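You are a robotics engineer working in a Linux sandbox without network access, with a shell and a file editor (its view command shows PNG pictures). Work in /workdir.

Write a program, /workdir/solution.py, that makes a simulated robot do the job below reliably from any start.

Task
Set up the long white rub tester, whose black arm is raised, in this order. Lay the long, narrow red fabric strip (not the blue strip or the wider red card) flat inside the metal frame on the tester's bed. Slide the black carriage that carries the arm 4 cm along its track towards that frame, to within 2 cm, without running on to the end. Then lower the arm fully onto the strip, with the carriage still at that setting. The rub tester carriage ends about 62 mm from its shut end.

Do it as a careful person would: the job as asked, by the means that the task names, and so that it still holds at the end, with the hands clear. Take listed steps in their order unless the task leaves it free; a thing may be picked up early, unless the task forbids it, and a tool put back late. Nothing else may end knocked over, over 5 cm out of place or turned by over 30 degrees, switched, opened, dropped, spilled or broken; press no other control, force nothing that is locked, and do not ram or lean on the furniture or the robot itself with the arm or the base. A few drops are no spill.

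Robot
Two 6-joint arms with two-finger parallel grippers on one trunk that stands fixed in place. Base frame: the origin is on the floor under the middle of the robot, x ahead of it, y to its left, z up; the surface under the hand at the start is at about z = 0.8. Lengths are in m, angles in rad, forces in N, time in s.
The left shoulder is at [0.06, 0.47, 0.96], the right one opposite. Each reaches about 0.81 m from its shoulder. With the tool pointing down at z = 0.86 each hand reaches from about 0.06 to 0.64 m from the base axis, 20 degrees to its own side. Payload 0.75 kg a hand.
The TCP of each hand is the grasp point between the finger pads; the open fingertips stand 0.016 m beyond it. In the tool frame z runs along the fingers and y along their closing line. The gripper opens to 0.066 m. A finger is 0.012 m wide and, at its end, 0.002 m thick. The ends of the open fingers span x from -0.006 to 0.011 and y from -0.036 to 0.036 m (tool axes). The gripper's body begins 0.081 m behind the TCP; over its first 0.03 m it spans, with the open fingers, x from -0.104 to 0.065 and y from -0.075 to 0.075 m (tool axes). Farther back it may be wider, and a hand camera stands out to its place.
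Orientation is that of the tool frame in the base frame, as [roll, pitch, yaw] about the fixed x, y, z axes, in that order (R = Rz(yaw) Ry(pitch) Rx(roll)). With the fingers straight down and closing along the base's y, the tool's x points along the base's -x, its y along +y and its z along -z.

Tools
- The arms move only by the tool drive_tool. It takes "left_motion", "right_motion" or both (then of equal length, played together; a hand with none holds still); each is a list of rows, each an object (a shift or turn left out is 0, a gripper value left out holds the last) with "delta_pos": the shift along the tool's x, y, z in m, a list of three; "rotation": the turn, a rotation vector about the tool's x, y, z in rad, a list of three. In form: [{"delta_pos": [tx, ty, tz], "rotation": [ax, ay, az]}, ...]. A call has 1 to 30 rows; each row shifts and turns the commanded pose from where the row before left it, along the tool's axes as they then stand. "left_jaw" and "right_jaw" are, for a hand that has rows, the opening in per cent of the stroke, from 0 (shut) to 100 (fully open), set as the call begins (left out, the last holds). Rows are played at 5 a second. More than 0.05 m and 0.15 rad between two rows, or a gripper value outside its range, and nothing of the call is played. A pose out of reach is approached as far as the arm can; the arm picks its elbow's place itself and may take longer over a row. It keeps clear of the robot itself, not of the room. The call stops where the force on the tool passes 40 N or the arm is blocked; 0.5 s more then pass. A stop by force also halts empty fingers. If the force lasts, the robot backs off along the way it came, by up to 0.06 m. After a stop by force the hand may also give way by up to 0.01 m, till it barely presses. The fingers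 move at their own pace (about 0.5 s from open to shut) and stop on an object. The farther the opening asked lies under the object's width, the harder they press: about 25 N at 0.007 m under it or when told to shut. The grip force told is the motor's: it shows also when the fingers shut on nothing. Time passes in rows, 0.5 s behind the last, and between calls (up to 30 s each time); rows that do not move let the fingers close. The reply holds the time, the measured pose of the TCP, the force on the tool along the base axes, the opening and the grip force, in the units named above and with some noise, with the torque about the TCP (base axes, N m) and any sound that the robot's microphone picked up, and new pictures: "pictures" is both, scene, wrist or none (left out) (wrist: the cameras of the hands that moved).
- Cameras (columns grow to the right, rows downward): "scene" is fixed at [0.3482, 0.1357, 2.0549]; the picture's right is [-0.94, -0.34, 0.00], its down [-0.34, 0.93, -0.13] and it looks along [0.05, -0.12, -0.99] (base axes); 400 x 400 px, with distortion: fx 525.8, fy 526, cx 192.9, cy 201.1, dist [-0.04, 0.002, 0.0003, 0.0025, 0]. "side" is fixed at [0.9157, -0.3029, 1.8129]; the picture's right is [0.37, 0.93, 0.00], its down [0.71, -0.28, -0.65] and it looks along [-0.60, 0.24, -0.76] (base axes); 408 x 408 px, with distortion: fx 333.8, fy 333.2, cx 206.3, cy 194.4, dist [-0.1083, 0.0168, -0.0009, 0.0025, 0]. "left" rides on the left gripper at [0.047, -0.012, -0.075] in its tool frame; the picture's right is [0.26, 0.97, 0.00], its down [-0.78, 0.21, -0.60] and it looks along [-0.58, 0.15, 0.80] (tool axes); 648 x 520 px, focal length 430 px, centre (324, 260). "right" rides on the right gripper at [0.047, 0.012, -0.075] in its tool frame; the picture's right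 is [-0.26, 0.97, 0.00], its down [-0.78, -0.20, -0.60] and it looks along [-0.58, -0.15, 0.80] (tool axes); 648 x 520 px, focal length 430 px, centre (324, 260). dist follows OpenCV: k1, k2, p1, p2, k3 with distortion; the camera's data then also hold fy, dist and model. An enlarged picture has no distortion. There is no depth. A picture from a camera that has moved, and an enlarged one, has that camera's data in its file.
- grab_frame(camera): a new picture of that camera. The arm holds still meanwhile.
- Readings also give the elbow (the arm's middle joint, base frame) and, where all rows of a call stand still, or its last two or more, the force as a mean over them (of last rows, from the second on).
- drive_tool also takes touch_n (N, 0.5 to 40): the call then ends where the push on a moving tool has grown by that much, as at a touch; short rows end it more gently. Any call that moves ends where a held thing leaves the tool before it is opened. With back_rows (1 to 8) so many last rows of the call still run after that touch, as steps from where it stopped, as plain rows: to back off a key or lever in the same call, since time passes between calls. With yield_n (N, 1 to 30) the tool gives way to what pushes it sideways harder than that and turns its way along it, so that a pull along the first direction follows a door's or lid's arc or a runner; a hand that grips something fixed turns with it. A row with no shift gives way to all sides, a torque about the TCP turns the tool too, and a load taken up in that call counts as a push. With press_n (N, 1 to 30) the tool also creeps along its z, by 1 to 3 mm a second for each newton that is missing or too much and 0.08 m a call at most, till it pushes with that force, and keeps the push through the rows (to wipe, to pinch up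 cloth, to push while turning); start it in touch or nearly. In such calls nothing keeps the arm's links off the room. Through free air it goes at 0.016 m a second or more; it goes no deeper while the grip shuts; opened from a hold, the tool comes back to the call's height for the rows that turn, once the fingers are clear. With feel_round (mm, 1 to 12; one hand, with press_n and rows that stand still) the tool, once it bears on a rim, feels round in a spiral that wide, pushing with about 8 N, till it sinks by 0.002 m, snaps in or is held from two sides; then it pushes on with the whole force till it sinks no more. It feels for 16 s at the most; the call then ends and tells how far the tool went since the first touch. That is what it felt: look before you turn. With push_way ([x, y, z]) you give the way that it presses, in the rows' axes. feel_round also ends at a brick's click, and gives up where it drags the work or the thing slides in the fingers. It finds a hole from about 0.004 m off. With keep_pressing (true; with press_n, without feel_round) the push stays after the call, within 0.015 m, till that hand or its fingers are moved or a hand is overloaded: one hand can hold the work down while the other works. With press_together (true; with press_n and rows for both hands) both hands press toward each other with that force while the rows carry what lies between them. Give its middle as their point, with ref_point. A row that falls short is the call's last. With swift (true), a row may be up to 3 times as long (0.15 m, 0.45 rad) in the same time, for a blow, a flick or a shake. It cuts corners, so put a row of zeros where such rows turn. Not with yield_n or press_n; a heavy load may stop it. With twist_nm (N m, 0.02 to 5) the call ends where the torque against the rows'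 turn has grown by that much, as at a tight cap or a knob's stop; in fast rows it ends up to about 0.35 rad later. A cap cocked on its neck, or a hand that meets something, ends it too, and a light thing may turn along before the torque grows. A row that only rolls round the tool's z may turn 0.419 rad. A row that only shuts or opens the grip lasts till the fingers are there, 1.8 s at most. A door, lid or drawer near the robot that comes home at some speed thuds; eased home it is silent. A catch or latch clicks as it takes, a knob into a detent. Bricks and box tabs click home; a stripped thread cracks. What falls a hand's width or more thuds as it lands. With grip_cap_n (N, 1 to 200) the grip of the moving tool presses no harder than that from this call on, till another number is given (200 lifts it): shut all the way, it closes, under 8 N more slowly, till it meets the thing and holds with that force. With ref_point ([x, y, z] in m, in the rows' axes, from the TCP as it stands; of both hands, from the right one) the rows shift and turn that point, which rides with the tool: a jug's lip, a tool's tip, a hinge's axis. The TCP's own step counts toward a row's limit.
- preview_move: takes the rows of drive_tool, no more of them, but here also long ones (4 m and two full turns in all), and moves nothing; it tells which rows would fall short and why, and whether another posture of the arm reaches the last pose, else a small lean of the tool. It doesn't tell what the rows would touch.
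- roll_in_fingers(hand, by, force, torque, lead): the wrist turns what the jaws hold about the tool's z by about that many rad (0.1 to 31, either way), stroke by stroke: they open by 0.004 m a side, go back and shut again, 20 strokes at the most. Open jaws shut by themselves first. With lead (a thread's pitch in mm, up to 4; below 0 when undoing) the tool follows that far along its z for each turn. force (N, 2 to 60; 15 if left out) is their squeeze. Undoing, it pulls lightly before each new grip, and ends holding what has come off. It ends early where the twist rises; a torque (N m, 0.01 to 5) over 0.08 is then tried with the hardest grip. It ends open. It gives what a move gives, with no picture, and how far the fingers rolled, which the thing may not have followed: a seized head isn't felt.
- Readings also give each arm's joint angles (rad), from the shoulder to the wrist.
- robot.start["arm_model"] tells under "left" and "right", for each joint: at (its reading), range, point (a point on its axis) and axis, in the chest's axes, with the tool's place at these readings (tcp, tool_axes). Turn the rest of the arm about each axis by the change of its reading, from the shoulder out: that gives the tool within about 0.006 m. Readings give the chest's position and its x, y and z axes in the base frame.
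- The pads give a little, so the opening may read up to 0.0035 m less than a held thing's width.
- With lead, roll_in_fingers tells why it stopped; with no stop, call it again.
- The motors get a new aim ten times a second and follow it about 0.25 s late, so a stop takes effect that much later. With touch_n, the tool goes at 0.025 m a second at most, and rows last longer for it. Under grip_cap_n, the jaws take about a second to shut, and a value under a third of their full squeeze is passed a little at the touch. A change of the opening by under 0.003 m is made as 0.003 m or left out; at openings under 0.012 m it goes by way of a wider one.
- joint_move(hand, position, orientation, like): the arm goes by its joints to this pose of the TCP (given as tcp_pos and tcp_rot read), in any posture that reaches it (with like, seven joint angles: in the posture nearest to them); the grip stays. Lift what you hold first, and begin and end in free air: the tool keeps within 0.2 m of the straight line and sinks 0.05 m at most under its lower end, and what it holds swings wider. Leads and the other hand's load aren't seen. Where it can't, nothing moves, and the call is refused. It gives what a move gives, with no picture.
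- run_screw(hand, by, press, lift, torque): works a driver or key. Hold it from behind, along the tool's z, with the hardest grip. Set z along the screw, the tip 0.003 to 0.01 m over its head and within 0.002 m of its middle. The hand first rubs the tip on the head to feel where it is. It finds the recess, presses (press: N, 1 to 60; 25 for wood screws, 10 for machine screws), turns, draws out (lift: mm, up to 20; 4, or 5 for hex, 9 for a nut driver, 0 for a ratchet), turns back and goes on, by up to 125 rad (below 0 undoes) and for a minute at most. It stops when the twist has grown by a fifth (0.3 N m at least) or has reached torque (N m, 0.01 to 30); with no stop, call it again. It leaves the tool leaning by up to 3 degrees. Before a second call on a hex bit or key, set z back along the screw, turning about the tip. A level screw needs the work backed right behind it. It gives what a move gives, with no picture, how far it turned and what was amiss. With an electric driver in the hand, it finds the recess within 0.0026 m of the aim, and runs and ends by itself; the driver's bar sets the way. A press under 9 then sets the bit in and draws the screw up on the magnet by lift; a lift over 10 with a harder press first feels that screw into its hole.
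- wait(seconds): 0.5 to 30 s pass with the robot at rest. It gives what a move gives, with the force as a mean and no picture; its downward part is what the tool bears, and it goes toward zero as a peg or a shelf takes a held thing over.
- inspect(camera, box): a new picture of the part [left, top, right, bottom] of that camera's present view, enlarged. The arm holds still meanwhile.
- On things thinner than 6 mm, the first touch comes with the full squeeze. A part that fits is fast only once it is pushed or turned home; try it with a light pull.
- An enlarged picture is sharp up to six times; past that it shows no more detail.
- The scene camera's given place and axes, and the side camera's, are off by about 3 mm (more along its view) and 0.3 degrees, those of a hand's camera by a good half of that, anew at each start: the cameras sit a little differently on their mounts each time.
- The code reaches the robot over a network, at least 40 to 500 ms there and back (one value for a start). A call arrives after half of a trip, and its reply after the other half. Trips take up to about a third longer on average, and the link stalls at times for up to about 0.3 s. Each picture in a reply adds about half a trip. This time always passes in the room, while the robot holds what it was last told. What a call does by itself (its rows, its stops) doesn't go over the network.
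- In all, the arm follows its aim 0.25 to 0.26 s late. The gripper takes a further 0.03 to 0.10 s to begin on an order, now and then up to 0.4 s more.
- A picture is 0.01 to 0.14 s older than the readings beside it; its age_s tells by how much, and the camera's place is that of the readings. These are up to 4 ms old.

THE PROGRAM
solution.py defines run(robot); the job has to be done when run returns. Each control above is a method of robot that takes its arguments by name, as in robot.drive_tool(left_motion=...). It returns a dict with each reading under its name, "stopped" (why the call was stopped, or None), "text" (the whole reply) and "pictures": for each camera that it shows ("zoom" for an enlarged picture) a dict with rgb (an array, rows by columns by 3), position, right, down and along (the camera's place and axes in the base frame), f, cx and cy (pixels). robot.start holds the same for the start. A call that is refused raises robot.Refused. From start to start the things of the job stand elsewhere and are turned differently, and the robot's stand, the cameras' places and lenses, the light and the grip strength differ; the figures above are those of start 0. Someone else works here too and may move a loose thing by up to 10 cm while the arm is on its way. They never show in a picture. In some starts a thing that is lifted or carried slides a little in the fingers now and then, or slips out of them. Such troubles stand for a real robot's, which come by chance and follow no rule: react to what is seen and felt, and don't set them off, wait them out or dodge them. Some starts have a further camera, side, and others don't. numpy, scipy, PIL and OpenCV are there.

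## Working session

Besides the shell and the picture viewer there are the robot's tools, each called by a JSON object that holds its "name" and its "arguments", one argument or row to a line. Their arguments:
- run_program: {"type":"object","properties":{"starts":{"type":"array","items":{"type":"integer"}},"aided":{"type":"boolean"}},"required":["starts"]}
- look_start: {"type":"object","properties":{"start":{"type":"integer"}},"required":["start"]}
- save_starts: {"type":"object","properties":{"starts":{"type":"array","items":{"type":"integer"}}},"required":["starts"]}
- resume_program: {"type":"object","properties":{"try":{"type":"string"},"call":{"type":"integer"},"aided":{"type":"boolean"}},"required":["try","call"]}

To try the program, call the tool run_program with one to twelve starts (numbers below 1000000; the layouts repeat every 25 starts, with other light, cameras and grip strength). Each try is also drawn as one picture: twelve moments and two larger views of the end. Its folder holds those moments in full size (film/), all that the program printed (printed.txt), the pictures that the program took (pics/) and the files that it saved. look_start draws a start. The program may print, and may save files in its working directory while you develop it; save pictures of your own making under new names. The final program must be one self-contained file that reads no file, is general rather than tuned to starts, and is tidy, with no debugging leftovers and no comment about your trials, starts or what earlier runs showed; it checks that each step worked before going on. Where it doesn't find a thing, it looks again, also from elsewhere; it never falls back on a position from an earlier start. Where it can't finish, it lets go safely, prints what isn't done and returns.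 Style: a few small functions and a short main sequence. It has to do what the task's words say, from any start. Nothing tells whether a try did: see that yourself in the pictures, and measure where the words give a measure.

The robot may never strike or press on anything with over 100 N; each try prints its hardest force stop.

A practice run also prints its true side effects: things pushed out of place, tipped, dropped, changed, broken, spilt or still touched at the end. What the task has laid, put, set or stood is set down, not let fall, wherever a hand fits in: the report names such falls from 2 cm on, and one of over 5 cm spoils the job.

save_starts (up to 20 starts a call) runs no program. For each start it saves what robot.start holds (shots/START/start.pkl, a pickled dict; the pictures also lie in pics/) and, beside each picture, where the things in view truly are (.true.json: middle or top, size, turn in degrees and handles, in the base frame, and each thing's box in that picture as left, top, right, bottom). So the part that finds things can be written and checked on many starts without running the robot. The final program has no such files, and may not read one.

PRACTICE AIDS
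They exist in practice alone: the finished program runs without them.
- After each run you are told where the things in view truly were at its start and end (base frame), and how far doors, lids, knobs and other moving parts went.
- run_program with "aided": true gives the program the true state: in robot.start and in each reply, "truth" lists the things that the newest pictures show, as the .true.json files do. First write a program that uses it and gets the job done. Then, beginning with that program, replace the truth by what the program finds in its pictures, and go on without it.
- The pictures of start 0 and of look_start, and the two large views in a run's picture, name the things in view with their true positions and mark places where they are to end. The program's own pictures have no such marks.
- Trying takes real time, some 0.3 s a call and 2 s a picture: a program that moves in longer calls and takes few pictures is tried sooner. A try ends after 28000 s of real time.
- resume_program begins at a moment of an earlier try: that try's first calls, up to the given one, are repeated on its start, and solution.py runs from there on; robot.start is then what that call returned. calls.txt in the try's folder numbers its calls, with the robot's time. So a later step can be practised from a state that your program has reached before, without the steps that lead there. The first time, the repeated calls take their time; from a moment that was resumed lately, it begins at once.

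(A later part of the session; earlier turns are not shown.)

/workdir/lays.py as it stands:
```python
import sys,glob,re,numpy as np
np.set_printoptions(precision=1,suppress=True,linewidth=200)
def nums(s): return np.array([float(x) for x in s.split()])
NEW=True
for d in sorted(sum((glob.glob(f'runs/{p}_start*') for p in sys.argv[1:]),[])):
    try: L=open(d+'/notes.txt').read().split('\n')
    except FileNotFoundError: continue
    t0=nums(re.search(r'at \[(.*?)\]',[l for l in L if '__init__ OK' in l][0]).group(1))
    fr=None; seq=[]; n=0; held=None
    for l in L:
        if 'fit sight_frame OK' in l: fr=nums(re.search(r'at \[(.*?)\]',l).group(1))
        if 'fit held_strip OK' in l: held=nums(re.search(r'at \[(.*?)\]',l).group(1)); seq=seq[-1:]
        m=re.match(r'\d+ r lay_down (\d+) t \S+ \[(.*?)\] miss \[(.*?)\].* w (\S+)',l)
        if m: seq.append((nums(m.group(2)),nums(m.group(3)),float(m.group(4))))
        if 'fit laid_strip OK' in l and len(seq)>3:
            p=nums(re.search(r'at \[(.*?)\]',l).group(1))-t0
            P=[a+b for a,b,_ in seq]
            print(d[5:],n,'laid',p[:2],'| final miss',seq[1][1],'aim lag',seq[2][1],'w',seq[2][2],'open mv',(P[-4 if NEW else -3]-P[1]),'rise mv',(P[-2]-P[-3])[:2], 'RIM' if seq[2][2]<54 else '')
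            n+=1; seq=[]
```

{"name": "run_program", "arguments": {
  "starts": [46,25,45,61,62,63,64,65,66,67,68,69]
}}

```text
start 46: the program ran to its end; ended at 164 s after 103 calls; force stops 0; side effects: none; picture: runs/036_start46/film.png
truly, at the start (base frame, m): rub specimen middle [0.409, -0.234, 0.803], turned 90.0 degrees; rub tester bed top [0.55, -0.135, 0.862], turned -90.0 degrees; rub tester carriage middle [0.558, 0.271, 0.878], slid to 0.0216 (shut 0.0, open 0.102); rub tester arm middle [0.55, 0.132, 1.066], turned to 49.2 degrees (shut -1.0, open 50.0)
truly, at the end (base frame, m): rub specimen middle [0.55, -0.135, 0.865], turned 90.0 degrees; rub tester bed top [0.55, -0.135, 0.862], turned -90.0 degrees; rub tester carriage middle [0.558, 0.227, 0.878], slid to 0.0659 (shut 0.0, open 0.102); rub tester arm middle [0.55, 0.013, 0.904], turned to -0.1 degrees (shut -1.0, open 50.0)
truly, parts that move: rub tester carriage slides from 0 (shut) to 102 (open) mm: 21.6 at the start, 21.6 to 68.2 on the way, 65.9 at the end; rub tester arm turns from -1 (shut) to 50 (open) degrees: 49.2 at the start, -0.1 to 49.2 on the way, -0.1 at the end; eyelet press ram slides from 0 (shut) to 42 (open) mm: -0 at the start, -0 to -0 on the way, -0 at the end; rub tester crank turns from 0 (shut) to 360 (open) degrees: 55.1 at the start, 55.1 to 110.7 on the way, 108.2 at the end; needle detector sense dial turns from 0 (shut) to 60 (open) degrees: 0 at the start, 0 to 0 on the way, 0 at the end; rub tester counter zero button slides from 0 (shut) to 3 (open) mm: -0 at the start, -0 to -0 on the way, -0 at the end; colour meter read button slides from 0 (shut) to 3 (open) mm: -0 at the start, -0 to -0 on the way, -0 at the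 end; colour meter power switch turns from -7 (shut) to 7 (open) degrees: -7 at the start, -7 to -7 on the way, -7 at the end
Done. The carriage stands at 65 mm.

start 25: the program ran to its end; ended at 157 s after 103 calls; force stops 0; side effects: none; picture: runs/036_start25/film.png
truly, at the start (base frame, m): rub specimen middle [0.39, -0.074, 0.803], turned 0.0 degrees; rub tester bed top [0.55, -0.135, 0.862], turned -90.0 degrees; rub tester carriage middle [0.558, 0.271, 0.878], slid to 0.0216 (shut 0.0, open 0.102); rub tester arm middle [0.55, 0.132, 1.066], turned to 49.2 degrees (shut -1.0, open 50.0); rub specimen middle [0.37, 0.238, 0.803], turned 90.0 degrees
truly, at the end (base frame, m): rub specimen middle [0.55, -0.136, 0.865], turned 90.0 degrees; rub tester bed top [0.55, -0.135, 0.862], turned -90.0 degrees; rub tester carriage middle [0.558, 0.23, 0.878], slid to 0.0625 (shut 0.0, open 0.102); rub tester arm middle [0.55, 0.017, 0.904], turned to -0.1 degrees (shut -1.0, open 50.0); rub specimen middle [0.37, 0.238, 0.803], turned 90.0 degrees
truly, parts that move: rub tester carriage slides from 0 (shut) to 102 (open) mm: 21.6 at the start, 21.6 to 64.9 on the way, 62.5 at the end; rub tester arm turns from -1 (shut) to 50 (open) degrees: 49.2 at the start, -0.1 to 49.2 on the way, -0.1 at the end; eyelet press ram slides from 0 (shut) to 42 (open) mm: -0 at the start, -0 to -0 on the way, -0 at the end; rub tester crank turns from 0 (shut) to 360 (open) degrees: 55.1 at the start, 55.1 to 106.8 on the way, 104.8 at the end; needle detector sense dial turns from 0 (shut) to 60 (open) degrees: 0 at the start, 0 to 0 on the way, 0 at the end; rub tester counter zero button slides from 0 (shut) to 3 (open) mm: -0 at the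 start, -0 to -0 on the way, -0 at the end; needle detector power switch turns from -7 (shut) to 7 (open) degrees: -7 at the start, -7 to -7 on the way, -7 at the end; plating gauge power switch turns from -7 (shut) to 7 (open) degrees: -7 at the start, -7 to -7 on the way, -7 at the end
Beginning lay_strip again: the hand's camera does not find it where it was
Done. The carriage stands at 62 mm.

start 45: the program ran to its end; ended at 242 s after 141 calls; force stops 0; side effects: none; picture: runs/036_start45/film.png
truly, at the start (base frame, m): rub specimen middle [0.367, -0.223, 0.803], turned -90.0 degrees; rub tester bed top [0.55, -0.135, 0.862], turned -90.0 degrees; rub tester carriage middle [0.558, 0.271, 0.878], slid to 0.0216 (shut 0.0, open 0.102); rub tester arm middle [0.55, 0.132, 1.066], turned to 49.2 degrees (shut -1.0, open 50.0)
truly, at the end (base frame, m): rub specimen middle [0.55, -0.135, 0.865], turned -90.0 degrees; rub tester bed top [0.55, -0.135, 0.862], turned -90.0 degrees; rub tester carriage middle [0.558, 0.228, 0.878], slid to 0.0645 (shut 0.0, open 0.102); rub tester arm middle [0.55, 0.015, 0.904], turned to -0.1 degrees (shut -1.0, open 50.0)
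truly, parts that move: rub tester carriage slides from 0 (shut) to 102 (open) mm: 21.6 at the start, 21.6 to 64.6 on the way, 64.5 at the end; rub tester arm turns from -1 (shut) to 50 (open) degrees: 49.2 at the start, -0.1 to 49.2 on the way, -0.1 at the end; eyelet press ram slides from 0 (shut) to 42 (open) mm: -0 at the start, -0 to -0 on the way, -0 at the end; rub tester crank turns from 0 (shut) to 360 (open) degrees: 55.1 at the start, 55.1 to 106.5 on the way, 106.5 at the end; needle detector sense dial turns from 0 (shut) to 60 (open) degrees: 0 at the start, 0 to 0 on the way, 0 at the end; rub tester counter zero button slides from 0 (shut) to 3 (open) mm: -0 at the start, -0 to -0 on the way, -0 at the end; colour meter read button slides from 0 (shut) to 3 (open) mm: -0 at the start, -0 to -0 on the way, -0 at the end; colour meter power switch turns from -7 (shut) to 7 (open) degrees: -7 at the start, -7 to -7 on the way, -7 at the end
Beginning lay_strip again: the strip may be resting on the frame's rim
Done. The carriage stands at 64 mm.

start 61: the program ran to its end; ended at 184 s after 103 calls; force stops 0; side effects: none; picture: runs/036_start61/film.png
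truly, at the start (base frame, m): rub specimen middle [0.375, -0.093, 0.803], turned 165.0 degrees; rub tester bed top [0.55, -0.135, 0.862], turned -90.0 degrees; rub tester carriage middle [0.558, 0.271, 0.878], slid to 0.0216 (shut 0.0, open 0.102); rub tester arm middle [0.55, 0.132, 1.066], turned to 49.2 degrees (shut -1.0, open 50.0); rub specimen middle [0.37, 0.254, 0.803], turned 90.0 degrees
truly, at the end (base frame, m): rub specimen middle [0.55, -0.136, 0.865], turned -90.0 degrees; rub tester bed top [0.55, -0.135, 0.862], turned -90.0 degrees; rub tester carriage middle [0.558, 0.228, 0.878], slid to 0.0642 (shut 0.0, open 0.102); rub tester arm middle [0.55, 0.015, 0.904], turned to -0.1 degrees (shut -1.0, open 50.0); rub specimen middle [0.37, 0.254, 0.803], turned 90.0 degrees
truly, parts that move: rub tester carriage slides from 0 (shut) to 102 (open) mm: 21.6 at the start, 21.6 to 65.9 on the way, 64.2 at the end; rub tester arm turns from -1 (shut) to 50 (open) degrees: 49.2 at the start, -0.1 to 49.2 on the way, -0.1 at the end; eyelet press ram slides from 0 (shut) to 42 (open) mm: -0 at the start, -0 to -0 on the way, -0 at the end; rub tester crank turns from 0 (shut) to 360 (open) degrees: 55.1 at the start, 55.1 to 109.3 on the way, 106.2 at the end; needle detector sense dial turns from 0 (shut) to 60 (open) degrees: 0 at the start, 0 to 0 on the way, 0 at the end; rub tester counter zero button slides from 0 (shut) to 3 (open) mm: -0 at the start, -0 to -0 on the way, -0 at the end; colour meter read button slides from 0 (shut) to 3 (open) mm: -0 at the start, -0 to -0 on the way, -0 at the end; colour meter power switch turns from -7 (shut) to 7 (open) degrees: -7 at the start, -7 to -7 on the way, -7 at the end
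Done. The carriage stands at 64 mm.

start 62: the program ran to its end; ended at 248 s after 153 calls; force stops 0; side effects: strip was dropped, not set down; picture: runs/036_start62/film.png
truly, at the start (base frame, m): rub specimen middle [0.414, 0.06, 0.803], turned 47.0 degrees; rub tester bed top [0.55, -0.085, 0.862], turned -90.0 degrees; rub tester carriage middle [0.558, 0.321, 0.878], slid to 0.0216 (shut 0.0, open 0.102); rub tester arm middle [0.55, 0.182, 1.066], turned to 49.2 degrees (shut -1.0, open 50.0); rub specimen middle [0.37, 0.358, 0.803], turned 90.0 degrees
truly, at the end (base frame, m): rub specimen middle [0.462, -0.021, 0.803], turned 82.0 degrees; rub tester bed top [0.55, -0.085, 0.862], turned -90.0 degrees; rub tester carriage middle [0.558, 0.321, 0.878], slid to 0.0216 (shut 0.0, open 0.102); rub tester arm middle [0.55, 0.182, 1.066], turned to 49.2 degrees (shut -1.0, open 50.0); rub specimen middle [0.37, 0.358, 0.803], turned 90.0 degrees
truly, parts that move: rub tester carriage slides from 0 (shut) to 102 (open) mm: 21.6 at the start, 21.6 to 21.6 on the way, 21.6 at the end; rub tester arm turns from -1 (shut) to 50 (open) degrees: 49.2 at the start, 49.2 to 49.2 on the way, 49.2 at the end; eyelet press ram slides from 0 (shut) to 42 (open) mm: -0 at the start, -0 to -0 on the way, -0 at the end; rub tester crank turns from 0 (shut) to 360 (open) degrees: 55.1 at the start, 55.1 to 55.1 on the way, 55.1 at the end; needle detector sense dial turns from 0 (shut) to 60 (open) degrees: 0 at the start, 0 to 0 on the way, 0 at the end; rub tester counter zero button slides from 0 (shut) to 3 (open) mm: -0 at the start, -0 to -0 on the way, -0 at the end; inspection bench second door turns from 0 (shut) to 100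 (open) degrees: 0 at the start, 0 to 0 on the way, 0 at the end
Beginning lay_strip again: stopped in row 7 (right hand): the held thing left the tool; the commanded pose is now the measured one
Beginning lay_strip again: the red strip is not to be seen
Beginning lay_strip again: the red strip is not to be seen
Beginning lay_strip again: the red strip is not to be seen
Beginning lay_strip again: the red strip is not to be seen
Beginning lay_strip again: the red strip is not to be seen
Beginning lay_strip again: the red strip is not to be seen
Beginning lay_strip again: the red strip is not to be seen
Beginning lay_strip again: the red strip is not to be seen
Beginning lay_strip again: the red strip is not to be seen
Beginning lay_strip again: the red strip is not to be seen
Beginning lay_strip again: the red strip is not to be seen
Beginning lay_strip again: the red strip is not to be seen
Beginning lay_strip again: the red strip is not to be seen
Beginning lay_strip again: the red strip is not to be seen
Not done: lay the strip in the frame, slide the carriage, lower the arm (the red strip is not to be seen).

start 63: the program ran to its end; ended at 171 s after 100 calls; force stops 0; side effects: none; picture: runs/036_start63/film.png
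truly, at the start (base frame, m): rub specimen middle [0.381, -0.231, 0.803], turned -13.0 degrees; rub tester bed top [0.55, -0.135, 0.862], turned -90.0 degrees; rub tester carriage middle [0.558, 0.271, 0.878], slid to 0.0216 (shut 0.0, open 0.102); rub tester arm middle [0.55, 0.132, 1.066], turned to 49.2 degrees (shut -1.0, open 50.0)
truly, at the end (base frame, m): rub specimen middle [0.55, -0.136, 0.865], turned 90.0 degrees; rub tester bed top [0.55, -0.135, 0.862], turned -90.0 degrees; rub tester carriage middle [0.558, 0.227, 0.878], slid to 0.0656 (shut 0.0, open 0.102); rub tester arm middle [0.55, 0.013, 0.904], turned to -0.1 degrees (shut -1.0, open 50.0)
truly, parts that move: rub tester carriage slides from 0 (shut) to 102 (open) mm: 21.6 at the start, 21.6 to 65.8 on the way, 65.6 at the end; rub tester arm turns from -1 (shut) to 50 (open) degrees: 49.2 at the start, -0.1 to 49.2 on the way, -0.1 at the end; eyelet press ram slides from 0 (shut) to 42 (open) mm: -0 at the start, -0 to -0 on the way, -0 at the end; rub tester crank turns from 0 (shut) to 360 (open) degrees: 55.1 at the start, 55.1 to 107.9 on the way, 107.9 at the end; needle detector sense dial turns from 0 (shut) to 60 (open) degrees: 0 at the start, 0 to 0 on the way, 0 at the end; rub tester counter zero button slides from 0 (shut) to 3 (open) mm: -0 at the start, -0 to -0 on the way, -0 at the end; colour meter read button slides from 0 (shut) to 3 (open) mm: -0 at the start, -0 to -0 on the way, -0 at the end; colour meter power switch turns from -7 (shut) to 7 (open) degrees: -7 at the start, -7 to -7 on the way, -7 at the end
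Done. The carriage stands at 66 mm.

start 64: the program ran to its end; ended at 180 s after 113 calls; force stops 0; side effects: none; picture: runs/036_start64/film.png
truly, at the start (base frame, m): rub specimen middle [0.414, -0.12, 0.803], turned 47.0 degrees; rub tester bed top [0.55, -0.135, 0.862], turned -90.0 degrees; rub tester carriage middle [0.558, 0.271, 0.878], slid to 0.0216 (shut 0.0, open 0.102); rub tester arm middle [0.55, 0.132, 1.066], turned to 49.2 degrees (shut -1.0, open 50.0); rub specimen middle [0.37, 0.236, 0.803], turned 90.0 degrees
truly, at the end (base frame, m): rub specimen middle [0.55, -0.136, 0.865], turned 90.0 degrees; rub tester bed top [0.55, -0.135, 0.862], turned -90.0 degrees; rub tester carriage middle [0.558, 0.229, 0.878], slid to 0.0638 (shut 0.0, open 0.102); rub tester arm middle [0.55, 0.015, 0.904], turned to -0.1 degrees (shut -1.0, open 50.0); rub specimen middle [0.37, 0.236, 0.803], turned 90.0 degrees
truly, parts that move: rub tester carriage slides from 0 (shut) to 102 (open) mm: 21.6 at the start, 21.6 to 70.1 on the way, 63.8 at the end; rub tester arm turns from -1 (shut) to 50 (open) degrees: 49.2 at the start, -0.1 to 49.6 on the way, -0.1 at the end; eyelet press ram slides from 0 (shut) to 42 (open) mm: -0 at the start, -0 to -0 on the way, -0 at the end; rub tester crank turns from 0 (shut) to 360 (open) degrees: 55.1 at the start, 55.1 to 113.3 on the way, 105.6 at the end; needle detector sense dial turns from 0 (shut) to 60 (open) degrees: 0 at the start, 0 to 0 on the way, 0 at the end; rub tester counter zero button slides from 0 (shut) to 3 (open) mm: -0 at the start, -0 to -0 on the way, -0 at the end; colour meter read button slides from 0 (shut) to 3 (open) mm: -0 at the start,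 -0 to -0 on the way, -0 at the end; needle detector power switch turns from -7 (shut) to 7 (open) degrees: -7 at the start, -7 to -7 on the way, -7 at the end
Beginning lay_strip again: the hand's camera does not find it where it was
Done. The carriage stands at 65 mm.

start 65: the program ran to its end; ended at 236 s after 160 calls; force stops 0; side effects: none; picture: runs/036_start65/film.png
truly, at the start (base frame, m): rub specimen middle [0.401, -0.143, 0.803], turned 60.0 degrees; rub tester bed top [0.55, -0.135, 0.862], turned -90.0 degrees; rub tester carriage middle [0.558, 0.271, 0.878], slid to 0.0216 (shut 0.0, open 0.102); rub tester arm middle [0.55, 0.132, 1.066], turned to 49.2 degrees (shut -1.0, open 50.0)
truly, at the end (base frame, m): rub specimen middle [0.55, -0.133, 0.865], turned 90.0 degrees; rub tester bed top [0.55, -0.135, 0.862], turned -90.0 degrees; rub tester carriage middle [0.558, 0.226, 0.878], slid to 0.067 (shut 0.0, open 0.102); rub tester arm middle [0.55, 0.012, 0.904], turned to -0.1 degrees (shut -1.0, open 50.0)
truly, parts that move: rub tester carriage slides from 0 (shut) to 102 (open) mm: 21.6 at the start, 21.6 to 67.1 on the way, 67 at the end; rub tester arm turns from -1 (shut) to 50 (open) degrees: 49.2 at the start, -0.1 to 49.2 on the way, -0.1 at the end; eyelet press ram slides from 0 (shut) to 42 (open) mm: -0 at the start, -0 to -0 on the way, -0 at the end; rub tester crank turns from 0 (shut) to 360 (open) degrees: 55.1 at the start, 55.1 to 109.5 on the way, 109.5 at the end; needle detector sense dial turns from 0 (shut) to 60 (open) degrees: 0 at the start, 0 to 0 on the way, 0 at the end; rub tester counter zero button slides from 0 (shut) to 3 (open) mm: -0 at the start, -0 to -0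 on the way, -0 at the end; colour meter read button slides from 0 (shut) to 3 (open) mm: -0 at the start, -0 to -0 on the way, -0 at the end; colour meter power switch turns from -7 (shut) to 7 (open) degrees: -7 at the start, -7 to -7 on the way, -7 at the end
Beginning lay_strip again: the strip may be resting on the frame's rim
Beginning lay_strip again: stopped in row 3 (right hand): the held thing left the tool; the commanded pose is now the measured one
Done. The carriage stands at 66 mm.

start 66: the program ran to its end; ended at 196 s after 100 calls; force stops 0; side effects: none; picture: runs/036_start66/film.png
truly, at the start (base frame, m): rub specimen middle [0.401, -0.249, 0.803], turned -104.0 degrees; rub tester bed top [0.55, -0.135, 0.862], turned -90.0 degrees; rub tester carriage middle [0.558, 0.271, 0.878], slid to 0.0216 (shut 0.0, open 0.102); rub tester arm middle [0.55, 0.132, 1.066], turned to 49.2 degrees (shut -1.0, open 50.0)
truly, at the end (base frame, m): rub specimen middle [0.55, -0.135, 0.865], turned -90.0 degrees; rub tester bed top [0.55, -0.135, 0.862], turned -90.0 degrees; rub tester carriage middle [0.558, 0.231, 0.878], slid to 0.0617 (shut 0.0, open 0.102); rub tester arm middle [0.55, 0.017, 0.904], turned to -0.1 degrees (shut -1.0, open 50.0)
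truly, parts that move: rub tester carriage slides from 0 (shut) to 102 (open) mm: 21.6 at the start, 21.6 to 65 on the way, 61.7 at the end; rub tester arm turns from -1 (shut) to 50 (open) degrees: 49.2 at the start, -0.1 to 49.2 on the way, -0.1 at the end; eyelet press ram slides from 0 (shut) to 42 (open) mm: -0 at the start, -0 to -0 on the way, -0 at the end; rub tester crank turns from 0 (shut) to 360 (open) degrees: 55.1 at the start, 55.1 to 107.7 on the way, 103.5 at the end; needle detector sense dial turns from 0 (shut) to 60 (open) degrees: 0 at the start, 0 to 0 on the way, 0 at the end; rub tester counter zero button slides from 0 (shut) to 3 (open) mm: -0 at the start, -0 to -0 on the way, -0 at the end; colour meter read button slides from 0 (shut) to 3 (open) mm: -0 at the start, -0 to -0 on the way, -0 at the end; colour meter power switch turns from -7 (shut) to 7 (open) degrees: -7 at the start, -7 to -7 on the way, -7 at the end
Done. The carriage stands at 62 mm.

start 67: the program ran to its end; ended at 159 s after 101 calls; force stops 0; side effects: none; picture: runs/036_start67/film.png
truly, at the start (base frame, m): rub specimen middle [0.36, -0.093, 0.803], turned -124.0 degrees; rub tester bed top [0.55, -0.135, 0.862], turned -90.0 degrees; rub tester carriage middle [0.558, 0.271, 0.878], slid to 0.0216 (shut 0.0, open 0.102); rub tester arm middle [0.55, 0.132, 1.066], turned to 49.2 degrees (shut -1.0, open 50.0)
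truly, at the end (base frame, m): rub specimen middle [0.55, -0.135, 0.865], turned -90.0 degrees; rub tester bed top [0.55, -0.135, 0.862], turned -90.0 degrees; rub tester carriage middle [0.558, 0.23, 0.878], slid to 0.0628 (shut 0.0, open 0.102); rub tester arm middle [0.55, 0.016, 0.904], turned to -0.1 degrees (shut -1.0, open 50.0)
truly, parts that move: rub tester carriage slides from 0 (shut) to 102 (open) mm: 21.6 at the start, 21.6 to 64.2 on the way, 62.8 at the end; rub tester arm turns from -1 (shut) to 50 (open) degrees: 49.2 at the start, -0.1 to 49.2 on the way, -0.1 at the end; eyelet press ram slides from 0 (shut) to 42 (open) mm: -0 at the start, -0 to -0 on the way, -0 at the end; rub tester crank turns from 0 (shut) to 360 (open) degrees: 55.1 at the start, 55.1 to 105.8 on the way, 104.5 at the end; needle detector sense dial turns from 0 (shut) to 60 (open) degrees: 0 at the start, 0 to 0 on the way, 0 at the end; rub tester counter zero button slides from 0 (shut) to 3 (open) mm: -0 at the start, -0 to -0 on the way, -0 at the end; colour meter read button slides from 0 (shut) to 3 (open) mm: -0 at the start, -0 to -0 on the way, -0 at the end; colour meter power switch turns from -7 (shut) to 7 (open) degrees: -7 at the start, -7 to -7 on the way, -7 at the end
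Done. The carriage stands at 64 mm.

start 68: the program ran to its end; ended at 219 s after 113 calls; force stops 0; side effects: none; picture: runs/036_start68/film.png
truly, at the start (base frame, m): rub specimen middle [0.365, -0.026, 0.803], turned 92.0 degrees; rub tester bed top [0.55, -0.135, 0.862], turned -90.0 degrees; rub tester carriage middle [0.558, 0.271, 0.878], slid to 0.0216 (shut 0.0, open 0.102); rub tester arm middle [0.55, 0.132, 1.066], turned to 49.2 degrees (shut -1.0, open 50.0)
truly, at the end (base frame, m): rub specimen middle [0.55, -0.135, 0.865], turned 90.0 degrees; rub tester bed top [0.55, -0.135, 0.862], turned -90.0 degrees; rub tester carriage middle [0.558, 0.23, 0.878], slid to 0.0626 (shut 0.0, open 0.102); rub tester arm middle [0.55, 0.016, 0.904], turned to -0.1 degrees (shut -1.0, open 50.0)
truly, parts that move: rub tester carriage slides from 0 (shut) to 102 (open) mm: 21.6 at the start, 21.6 to 71.5 on the way, 62.6 at the end; rub tester arm turns from -1 (shut) to 50 (open) degrees: 49.2 at the start, -0.1 to 49.2 on the way, -0.1 at the end; eyelet press ram slides from 0 (shut) to 42 (open) mm: -0 at the start, -0 to -0 on the way, -0 at the end; rub tester crank turns from 0 (shut) to 360 (open) degrees: 55.1 at the start, 55.1 to 114.8 on the way, 104.5 at the end; needle detector sense dial turns from 0 (shut) to 60 (open) degrees: 0 at the start, 0 to 0 on the way, 0 at the end; rub tester counter zero button slides from 0 (shut) to 3 (open) mm: -0 at the start, -0 to -0 on the way, -0 at the end; colour meter read button slides from 0 (shut) to 3 (open) mm: -0 at the start, -0 to -0 on the way, -0 at the end; colour meter power switch turns from -7 (shut) to 7 (open) degrees: -7 at the start, -7 to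 -7 on the way, -7 at the end
Beginning lay_strip again: the hand's camera does not find it where it was
Done. The carriage stands at 63 mm.

start 69: the program ran to its end; ended at 494 s after 287 calls; force stops 0; side effects: none; picture: runs/036_start69/film.png
truly, at the start (base frame, m): rub specimen middle [0.378, -0.187, 0.803], turned 172.0 degrees; rub tester bed top [0.55, -0.135, 0.862], turned -90.0 degrees; rub tester carriage middle [0.558, 0.271, 0.878], slid to 0.0216 (shut 0.0, open 0.102); rub tester arm middle [0.55, 0.132, 1.066], turned to 49.2 degrees (shut -1.0, open 50.0)
truly, at the end (base frame, m): rub specimen middle [0.549, -0.136, 0.865], turned -90.0 degrees; rub tester bed top [0.55, -0.135, 0.862], turned -90.0 degrees; rub tester carriage middle [0.558, 0.229, 0.878], slid to 0.0632 (shut 0.0, open 0.102); rub tester arm middle [0.55, 0.016, 0.904], turned to -0.1 degrees (shut -1.0, open 50.0)
truly, parts that move: rub tester carriage slides from 0 (shut) to 102 (open) mm: 21.6 at the start, 21.6 to 64.6 on the way, 63.2 at the end; rub tester arm turns from -1 (shut) to 50 (open) degrees: 49.2 at the start, -0.1 to 49.2 on the way, -0.1 at the end; eyelet press ram slides from 0 (shut) to 42 (open) mm: -0 at the start, -0 to -0 on the way, -0 at the end; rub tester crank turns from 0 (shut) to 360 (open) degrees: 55.1 at the start, 55.1 to 106.3 on the way, 105.3 at the end; needle detector sense dial turns from 0 (shut) to 60 (open) degrees: 0 at the start, 0 to 0 on the way, 0 at the end; rub tester counter zero button slides from 0 (shut) to 3 (open) mm: -0 at the start, -0 to -0 on the way, -0 at the end; colour meter read button slides from 0 (shut) to 3 (open) mm: -0 at the start, -0 to -0 on the way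, -0 at the end; colour meter power switch turns from -7 (shut) to 7 (open) degrees: -7 at the start, -7 to -7 on the way, -7 at the end
Beginning lay_strip again: stopped in row 5 (right hand): the held thing left the tool; the commanded pose is now the measured one
Beginning lay_strip again: the hand's camera does not find it where it was
Beginning lay_strip again: the strip may be resting on the frame's rim
Beginning lay_strip again: stopped in row 4 (right hand): the held thing left the tool; the commanded pose is now the measured one
Beginning lay_strip again: stopped in row 3 (right hand): the held thing left the tool; the commanded pose is now the measured one
Beginning lay_strip again: the strip is not in the fingers
Beginning lay_strip again: stopped in row 3 (right hand): the held thing left the tool; the commanded pose is now the measured one
Beginning lay_strip again: stopped in row 3 (right hand): the held thing left the tool; the commanded pose is now the measured one
Beginning lay_strip again: stopped in row 3 (right hand): the held thing left the tool; the commanded pose is now the measured one
Done. The carriage stands at 63 mm.
```

View /workdir/runs/036_start62/film.png

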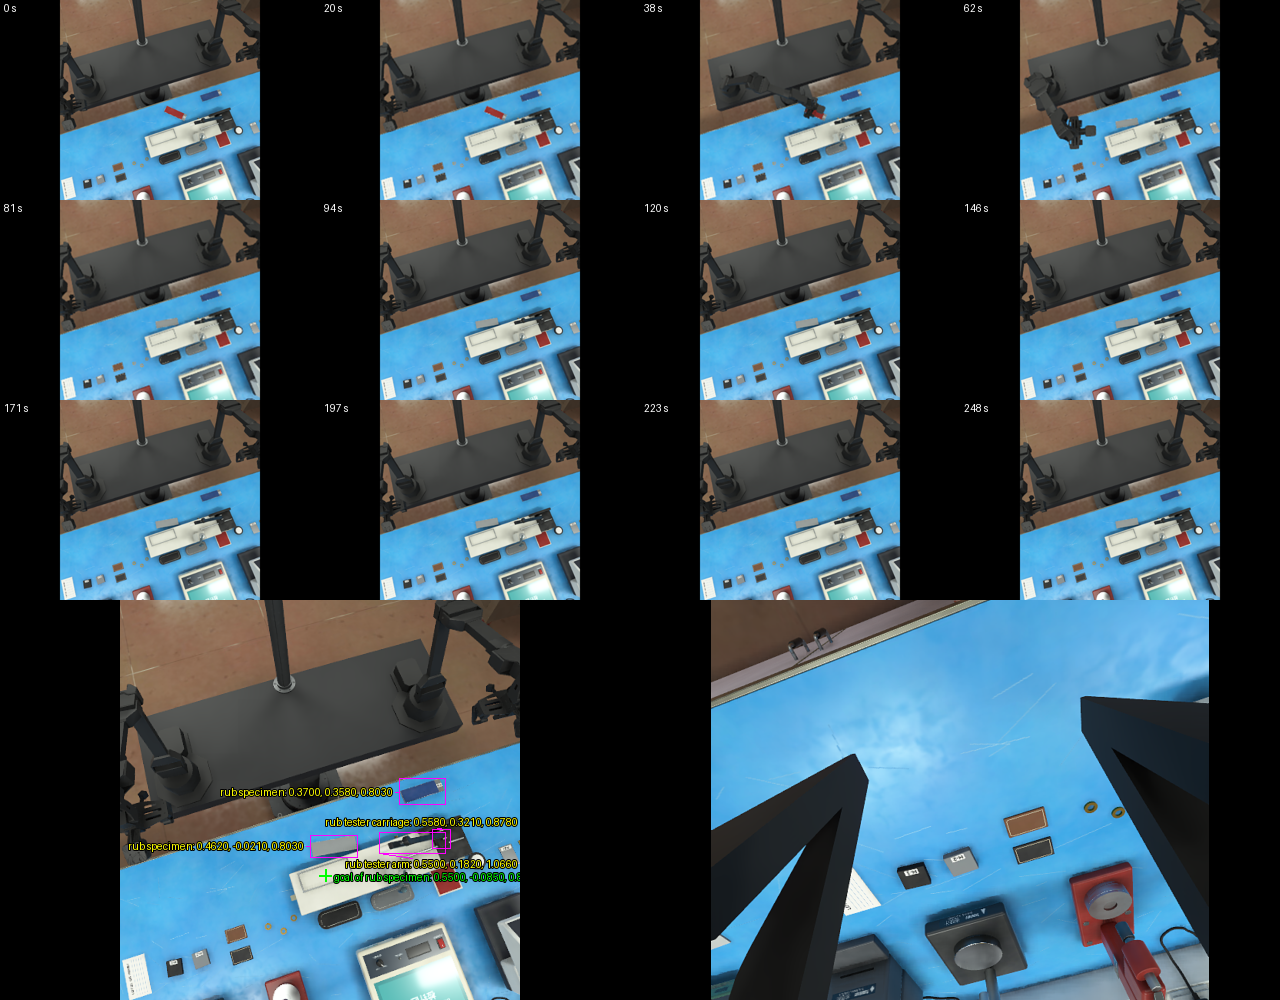

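```bash
cd /workdir && sed -n 1,50p runs/036_start62/notes.txt | cut -c1-170; ls runs/036_start62/pics | grep png | head -30 | tr '\n' ' '
```

```text
   fit __init__ OK 24 at [547. -87. 862.] 89.9 moved [1. 4. 0.] [ 0.   0.  -0.1]
   fit __init__ OK 23 at [552.2 -86.5 862. ] 90.2 moved [6.2 4.5 0. ] [0.  0.  0.2]
4 r sight_frame 494 t 5.9 [ 547. -239. 1019.] miss [ 2.7 -2.5  0.4] [-0.5 -0.1 -0.4] F [-21.  -6.  -6.] w 66.1 
5 r close_in 482 t 7.7 [ 547. -239.  969.] miss [ 0.5 -0.3  4.3] [-0.3 -0.2  0.2] F [2. 0. 6.] w 66.1 
   fit sight_frame OK 24 at [539.3 -93.  845.3] 94.9 moved [ -7.7  -6.  -16.7] [-4.3 -2.9  5.1]
7 r close_in 482 t 10.9 [ 546. -115.  919.] miss [-2.2 -1.  -6.3] [0.  0.3 0. ] F [-14. -10.   1.] w 66.1 
   fit sight_frame OK 20 at [546.9 -89.6 857.5] 94.9 moved [ 0.5 -2.   3.1] [ 0.2 -0.8  0.1]
9 r close_in 482 t 13.0 [545. -92. 894.] miss [ 0.6 -0.8 -1. ] [-0.5  0.4  0. ] F [-20. -15.  -1.] w 66.1 
   fit sight_frame OK 18 at [547.4 -88.  858.7] 94.9 moved [ 0.5 -0.6 -0.4] [ 0.1 -0.4  0. ]
11 r rise 412 t 15.9 [544. -88. 985.] miss [ 1.5 -1.6 -1.3] [-0.6  0.2 -0.2] F [-19. -12.  -5.] w 66.1 
12 r park 417 t 20.3 [ 301. -470. 1159.] miss [ 3.1 -0.3 -7.3] [-0.   1.   0.3] F [ 3.  1. -7.] w 66.1 
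   fit find_strip OK 24 at [411.   58.4 800. ] 46.7 moved [1.1 0.2 0. ] [ 0.   0.  -0.3]
15 r pick_up 517 t 25.1 [348.  -9. 999.] miss [ 1.5 -4.6 -5.2] [-1.1  0.2 -0.7] F [ -7. -14.  -3.] w 66.1 
16 r close_in 482 t 27.3 [348.  -9. 907.] miss [2.1 1.8 7.2] [ 0.2 -0.4  0.1] F [1. 1. 6.] w 66.1 
   fit pick_up OK 20 at [409.3  69.3 803.1] 53.4 moved [-1.7 10.9  3.1] [-3.  -3.7  6.6]
18 r close_in 482 t 30.0 [389.  44. 865.] miss [-3.6 -0.5 -4.7] [-0.3 -0.1  0.2] F [-10. -16.   2.] w 66.1 
   fit pick_up OK 15 at [408.7  67.7 803.7] 53.4 moved [-3.2  0.5  0.5] [-0.2 -0.6  0. ]
20 r close_in 482 t 32.1 [402.  63. 838.] miss [ 0.8 -0.1  0. ] [-0.3  0.2  0.2] F [-10. -16.   2.] w 66.1 
   fit pick_up OK 15 at [408.8  66.8 803.2] 53.3 moved [-0.2 -0.4 -0.3] [-0.  -0.3 -0.1]
22 r pick_up 521 t 34.0 [403.  65. 829.] miss [ 1.6 -1.3 -0.1] [-0.5  0.1 -0.1] F [ -6. -12.   4.] w 66.1 
23 r pick_up 522 t 35.4 [404.  65. 819.] miss [2.7 1.1 3.4] [ 0.2 -0.4 -0.2] F [2. 2. 5.] w 66.1 
24 r ease 400 t 36.8 [402.  69. 822.] miss [ 4.6 -3.9 -0.6] [-0.7 -0.2 -0.3] F [1. 1. 5.] w 66.1 
25 r pick_up 525 t 38.4 [402.  69. 822.] miss [ 4.8 -3.8 -0.7] [-0.6 -0.4 -0.4] F [ -5. -12.   3.] w 49.3 
26 r rise 412 t 40.0 [402.  69. 847.] miss [  1.5  -8.1 -25.8] [-2.6  0.8 -0.1] F [ 4.  6. -6.] w 49.3 
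27 r rise 412 t 41.6 [402.  69. 872.] miss [  0.6  -9.4 -34. ] [-3.1  1.2 -0.4] F [ 1. -1. -9.] w 49.3 
   fit held_strip OK 15 at [402.2  61.1 820.2] 53.5 moved [-1.3  0.3  0.6] [ 1.9 -1.6  0.3]
29 r rise 412 t 44.5 [402.  69. 956.] miss [  2.   -4.4 -36.9] [-3.3  1.2 -0.4] F [  2.   2. -10.] w 49.3 
30 r lay_down 538 t 47.1 [544. -82. 937.] miss [-9.6 10.2 -0.2] [-0.2 -0.6 -3.2] F [2. 2. 1.] w 0.0 stopped in row 7 (right hand): the held thing left the tool; the comma
31 r let_go 428 t 48.9 [534. -72. 936.] miss [0. 0. 0.] [ 0.  -0.1 -0. ] F [ 1.  0. -0.] w 65.8 
32 r rise 412 t 50.9 [534. -72. 982.] miss [-1.3 -0.7  7.8] [ 0.6 -0.8  0.1] F [-24. -17.  -8.] w 65.8 
33 r park 417 t 55.1 [ 301. -470. 1159.] miss [-0.2 -0.8 -3.6] [1.3 0.3 0.1] F [ 3.  0. -7.] w 65.8 
36 r overviews 239 t 59.8 [ 341. -295. 1116.] miss [-5.5 -4.4  4.9] [ 0.3 -0.6 -0.7] F [-9. -6. -6.] w 65.8 
38 r overviews 239 t 62.3 [ 481. -295. 1116.] miss [-4.6 -0.6  6. ] [ 0.6 -0.8 -0.4] F [-19.  -6. -13.] w 65.8 
40 r let_go 428 t 64.2 [ 481. -295. 1116.] miss [-4.4 -0.7  6.2] [ 0.6 -0.8 -0.4] F [-17.  -5. -11.] w 65.8 
41 r park 417 t 68.1 [ 301. -470. 1159.] miss [ 0.8 -0.7 -1.3] [ 1.2 -0.   0.5] F [10.  1.  6.] w 65.8 
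44 r overviews 239 t 72.8 [ 341. -295. 1116.] miss [-5.1 -3.6  3.4] [ 0.4 -0.6 -0.5] F [-8. -6. -6.] w 65.8 
46 r overviews 239 t 75.3 [ 481. -295. 1116.] miss [-3.8 -0.5  5.9] [ 0.6 -0.7 -0.2] F [-19.  -6. -13.] w 65.8 
48 r let_go 428 t 77.2 [ 481. -295. 1116.] miss [-3.6 -0.6  6.1] [ 0.7 -0.7 -0.3] F [-18.  -6. -12.] w 65.8 
49 r park 417 t 81.0 [ 301. -470. 1159.] miss [ 0.4 -1.9 -2.1] [ 1.2 -0.1  0.3] F [12.  0.  8.] w 65.8 
52 r overviews 239 t 85.8 [ 341. -295. 1116.] miss [-4.2 -4.4  4. ] [ 0.3 -0.6 -0.7] F [-9. -6. -6.] w 65.8 
54 r overviews 239 t 88.2 [ 481. -295. 1116.] miss [-1.6 -2.4  5.8] [ 0.7 -0.7 -0.3] F [-19.  -6. -12.] w 65.8 
56 r let_go 428 t 90.2 [ 481. -295. 1116.] miss [-1.4 -2.5  6. ] [ 0.7 -0.7 -0.3] F [-16.  -6. -11.] w 65.8 
57 r park 417 t 94.0 [ 301. -470. 1159.] miss [ 1.5 -1.4 -2. ] [ 1.2 -0.1  0.2] F [11.  1.  8.] w 65.8 
60 r overviews 239 t 98.7 [ 341. -295. 1116.] miss [-4.1 -4.8  3.3] [ 0.4 -0.7 -0.7] F [-10.  -7.  -6.] w 65.8 
62 r overviews 239 t 101.2 [ 481. -295. 1116.] miss [-4.1 -2.3  5.1] [ 0.7 -0.8 -0.3] F [-20.  -7. -13.] w 65.8 
64 r let_go 428 t 103.1 [ 481. -295. 1116.] miss [-3.9 -2.4  5.3] [ 0.8 -0.9 -0.4] F [-16.  -6. -11.] w 65.8 
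65 r park 417 t 106.9 [ 301. -470. 1159.] miss [ 1.9 -1.6 -1.9] [ 1.2 -0.2  0.3] F [12.  2.  8.] w 65.8 
68 r overviews 239 t 111.6 [ 341. -295. 1116.] miss [-3.6 -4.1  4.1] [ 0.7 -0.6 -0.5] F [-9. -6. -6.] w 65.8 
70 r overviews 239 t 114.0 [ 481. -295. 1116.] miss [-2.5 -3.   7. ] [ 0.9 -0.8 -0.3] F [-19.  -6. -13.] w 65.8 
72 r let_go 428 t 116.0 [ 481. -295. 1116.] miss [-2.3 -3.1  7.2] [ 0.9 -0.9 -0.3] F [-16.  -5. -12.] w 65.8 
000_left.png 000_right.png 000_scene.png 000_side.png 001_scene.png 002_zoom.png 003_zoom.png 007_right.png 009_right.png 012_right.png 016_scene.png 017_zoom.png 021_right.png 023_right.png 025_right.png 034_right.png 042_scene.png 043_side.png 045_right.png 048_right.png 052_scene.png 053_side.png 055_right.png 058_right.png 062_scene.png 063_side.png 065_right.png 068_right.png 072_scene.png 073_side.png 
```

```bash
cd /workdir && python3 lays.py 036 | cut -c1-150; grep -v "^[0-9]* l " runs/036_start69/notes.txt | grep  "pick_up 52[35]\|ease\|left the\|held_strip FAILED\|find_strip\|laid_strip OK" | cut -c1-130; python3 - <<'E'
import pickle,numpy as np,glob
np.set_printoptions(precision=3,suppress=True,linewidth=200)
s=pickle.load(open(sorted(glob.glob('/workdir/shots/*/start.pkl'))[0],'rb'))
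m=s['arm_model']['right']
print(m.keys() if isinstance(m,dict) else m)
print(m)
E
```

```text
036_start25 0 laid [ 0.3 -1.1] | final miss [ 1.  -0.5  2. ] aim lag [ 2.6 -0.7  2.1] w 50.5 open mv [0. 0. 0.] rise mv [-1. -1.] RIM
036_start45 0 laid [0.4 2.2] | final miss [1.1 0.2 0.8] aim lag [ 0.7 -4.6  1. ] w 50.0 open mv [0. 0. 0.] rise mv [-1.8  0.9] RIM
036_start45 1 laid [-0.4  0.3] | final miss [0.8 0.3 2.3] aim lag [ 1.6 -3.   2.6] w 55.6 open mv [ 0.8 -0.3  0.3] rise mv [-1.2 -0.7] 
036_start46 0 laid [ 0.2 -0.1] | final miss [ 1.  -0.2  2.5] aim lag [ 1.7 -1.2  2.6] w 50.7 open mv [0. 0. 0.] rise mv [-0.4  0. ] RIM
036_start61 0 laid [ 0.4 -0.5] | final miss [-0.3 -0.5  1.1] aim lag [ 2.1 -2.1  2.4] w 49.8 open mv [0. 0. 0.] rise mv [-2.  -0.4] RIM
036_start63 0 laid [ 0.3 -0.7] | final miss [ 0.6 -0.4  1.4] aim lag [ 0.1 -2.6  1.5] w 49.5 open mv [0. 0. 0.] rise mv [-2.   0.6] RIM
036_start64 0 laid [ 0.4 -0.6] | final miss [0.5 0.1 1.7] aim lag [ 3.7 -2.6  1.9] w 49.9 open mv [0. 0. 0.] rise mv [-1.   1.6] RIM
036_start65 0 laid [1.6 0.1] | final miss [2.  0.6 1.3] aim lag [ 1.2 -0.7  1.2] w 55.4 open mv [ 0.2  0.7 -0.1] rise mv [-1.8 -0.3] 
036_start65 1 laid [0.6 2. ] | final miss [1.  1.4 5.4] aim lag [ 2.9 -0.9 13.1] w 50.5 open mv [0. 0. 0.] rise mv [-3.1  0.4] RIM
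036_start66 0 laid [0.7 0.3] | final miss [0.  0.2 1.4] aim lag [ 1.8 -2.3  1.6] w 50.4 open mv [0. 0. 0.] rise mv [-3.3 -0.3] RIM
036_start67 0 laid [0.5 0.8] | final miss [0.5 0.3 2.5] aim lag [-1.5 -1.2  2.9] w 50.3 open mv [0. 0. 0.] rise mv [-3.3 -1.5] RIM
036_start68 0 laid [ 0.8 -0.1] | final miss [0.  0.2 1.2] aim lag [ 2.7 -1.6  1.4] w 50.0 open mv [0. 0. 0.] rise mv [ 0.5 -1. ] RIM
036_start69 0 laid [2.  3.5] | final miss [1.6 1.5 2.9] aim lag [ 2.8 -0.2  6.6] w 55.2 open mv [ 0.2 -0.7 -0.3] rise mv [-2.3 -1.1] 
036_start69 1 laid [-0.5 -0.7] | final miss [-0.5 -0.3  1.5] aim lag [-0.1 -0.6  1.8] w 55.2 open mv [ 0.4 -0.3  0.3] rise mv [-2.7 -1.4] 
   fit find_strip OK 24 at [ 378.1 -188.   800. ] 172.4 moved [2.1 1.3 0. ] [ 0.   0.  -0.1]
25 r ease 400 t 38.7 [ 373. -187.  820.] miss [2.5 2.8 0.1] [-0.4 -0.8  1.1] F [2. 0. 0.] w 65.3 
26 r pick_up 525 t 40.3 [ 373. -187.  820.] miss [ 2.1  1.7 -0.2] [-0.4 -0.5  0.6] F [1. 3. 3.] w 49.4 
30 r rise 412 t 46.3 [ 373. -187.  939.] miss [ -1.1  -4.1 -37.2] [-1.8  0.7 -0.2] F [3. 5. 3.] w 0.0 stopped in row 5 (right hand
   fit find_strip OK 24 at [ 372.5 -196.   800. ] 173.2 moved [1.6 1.2 0. ] [ 0.   0.  -0.4]
   fit find_strip OK 24 at [ 389.2 -246.5  800. ] 167.8 moved [2.1 1.4 0. ] [ 0.   0.  -0.2]
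57 r ease 400 t 90.5 [ 386. -243.  820.] miss [ 0.2  0.8 -0.2] [ 0.1 -0.1  0.1] F [ 2.  2. -4.] w 66.0 
58 r pick_up 525 t 92.1 [ 386. -243.  820.] miss [0.2 0.4 0.1] [-0.1 -0.  -0. ] F [3. 1. 1.] w 49.4 
75 r ease 400 t 119.0 [ 551. -133.  878.] miss [-0.3 -1.2  5.5] [ 0.4 -0.1  0. ] F [-22. -12.   1.] w 66.0 
   fit laid_strip OK 24 at [ 552.  -132.8  862. ] -90.1 moved [2.  3.6 0. ] [ 0.   0.  -0.2]
   fit find_strip OK 24 at [ 552.  -112.9  862. ] 89.8 moved [1.3 0.3 0. ] [0.  0.  0.9]
95 r ease 400 t 152.3 [ 550. -133.  884.] miss [ 1.9 -1.8 -0.3] [ 0.3  0.1 -0.7] F [-3. -3.  1.] w 60.5 
96 r pick_up 525 t 154.0 [ 550. -133.  884.] miss [-0.5 -1.1  0.5] [ 0.1  0.4 -0. ] F [ 0. -1.  2.] w 49.2 
98 r rise 412 t 157.8 [ 550. -133.  929.] miss [ -3.2  -2.2 -22.4] [-1.1  2.5 -0.1] F [15.  6.  3.] w 0.0 stopped in row 4 (right 
   fit find_strip OK 24 at [ 552.9 -114.1  862. ] 89.9 moved [0.9 1.9 0. ] [ 0.   0.  -0.1]
114 r ease 400 t 185.9 [ 551. -138.  884.] miss [-0.2  0.5 -0.5] [ 0.3 -0.1 -0.4] F [-8. -4. -2.] w 61.4 
115 r pick_up 525 t 187.5 [ 551. -138.  884.] miss [-0.4 -1.   0.6] [-0.1  0.  -0.1] F [8. 3. 2.] w 48.2 
116 r rise 412 t 189.2 [ 551. -138.  909.] miss [ -2.   -1.6 -13.8] [-0.6  1.1 -0.1] F [4. 2. 2.] w 0.0 stopped in row 3 (right ha
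   fit find_strip OK 24 at [ 547.4 -113.6  862. ] 89.9 moved [1.4 1.4 0. ] [ 0.   0.  -0.1]
133 r ease 400 t 217.7 [ 547. -135.  884.] miss [-1.3 -1.3  0.5] [ 0.1 -0.2  0.2] F [-17.  -9.  -3.] w 61.0 
134 r pick_up 525 t 219.6 [ 547. -135.  884.] miss [ 0.  -1.1  2.8] [ 0.3 -0.4  0.1] F [ 2. -1.  2.] w 0.0 
   fit find_strip OK 24 at [ 547.3 -113.8  862. ] 90.0 moved [1.3 1.2 0. ] [0. 0. 0.]
152 r ease 400 t 250.2 [ 545. -137.  884.] miss [0.4 0.2 0.3] [ 0.1 -0.  -0.1] F [-10.  -6.  -2.] w 61.0 
153 r pick_up 525 t 251.8 [ 545. -137.  884.] miss [ 1.4 -0.2  0.6] [ 0.1 -0.3 -0.1] F [1. 1. 0.] w 48.2 
154 r rise 412 t 253.4 [ 545. -137.  909.] miss [ -2.8  -1.7 -18.1] [-0.7  1.4  0.1] F [4. 2. 2.] w 0.0 stopped in row 3 (right ha
   fit find_strip OK 24 at [ 547.3 -114.1  862. ] 90.0 moved [1.3 0.9 0. ] [0. 0. 0.]
171 r ease 400 t 282.8 [ 544. -134.  884.] miss [ 2.7 -1.3  0.2] [ 0.2 -0.5 -0.3] F [-8. -5. -1.] w 61.0 
172 r pick_up 525 t 284.4 [ 544. -134.  884.] miss [ 2.6 -1.8  0.3] [ 0.  -0.3 -0.3] F [-2. -2.  0.] w 49.2 
173 r rise 412 t 286.1 [ 544. -134.  909.] miss [ -2.1  -2.8 -16.5] [-0.8  1.5 -0.3] F [4. 2. 2.] w 0.0 stopped in row 3 (right ha
   fit find_strip OK 24 at [ 547.8 -114.7  862. ] 90.0 moved [1.8 1.3 0. ] [0. 0. 0.]
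190 r ease 400 t 315.9 [ 544. -137.  884.] miss [ 1.3 -0.1  0.5] [ 0.3 -0.5  0.1] F [-4. -4. -1.] w 61.3 
191 r pick_up 525 t 317.7 [ 544. -137.  884.] miss [ 1.6 -0.8  0.4] [ 0.  -0.5 -0.1] F [11.  4.  1.] w 49.2 
192 r rise 412 t 319.3 [ 544. -137.  909.] miss [ 4.9 -2.6 -7.9] [ 0.3 -0.6 -0.4] F [1. 1. 3.] w 0.0 stopped in row 3 (right hand)
   fit find_strip OK 24 at [ 548.2 -116.7  862. ] 90.0 moved [2.2 2.3 0. ] [0. 0. 0.]
209 r ease 400 t 347.9 [ 545. -136.  884.] miss [ 3.9 -1.8  0. ] [ 0.6 -0.6 -0.5] F [-9. -5. -2.] w 61.4 
210 r pick_up 525 t 349.6 [ 545. -136.  884.] miss [ 2.5 -1.9  0. ] [ 0.1 -0.5 -0.3] F [ 2. -1.  5.] w 49.2 
227 r ease 400 t 372.2 [ 547. -142.  882.] miss [1.7 0.3 2.1] [ 0.2 -0.6 -0.2] F [-13.  -4.   2.] w 66.0 
   fit laid_strip OK 24 at [ 549.5 -137.   862. ] -89.8 moved [-0.5 -0.7  0. ] [0.  0.  0.1]
   fit laid_strip OK 23 at [ 549.6 -136.4  862. ] -89.9 moved [-0.5 -0.1  0. ] [0.  0.  0.1]
dict_keys(['at', 'range', 'point', 'axis', 'slides', 'tcp', 'tool_axes'])
{'at': [0.00035, -0.33702, 0.0, 1.58441, -0.00035, 1.90031, -0.00279], 'range': [[-3.05433, 3.05433], [-1.81514, 1.22173], [0.0, 0.0], [0.03491, 3.10669], [-3.05433, 3.05433], [-1.8326, 2.19911], [-3.05433, 3.05433]], 'point': [[0.06, -0.47, -0.048], [0.06, -0.47, 0.0], [0.06, -0.47, 0.0], [0.017, -0.47, 0.3028], [0.2066, -0.47, 0.3664], [0.3014, -0.4699, 0.3982], [0.3008, -0.4699, 0.2934]], 'axis': [[0.0, 0.0, 1.0], [-0.0003, 1.0, 0.0], [0.0, 0.0, 0.0], [-0.0003, 1.0, 0.0], [0.9482, 0.0003, 0.3178], [-0.0002, 1.0, -0.0003], [-0.006, -0.0003, -1.0]], 'slides': [False, False, False, False, False, False, False], 'tcp': [0.3003, -0.47, 0.1984], 'tool_axes': [[-1.0, -0.0023, 0.0052], [-0.0023, 1.0, -0.0003], [-0.0052, -0.0003, -1.0]]}
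```

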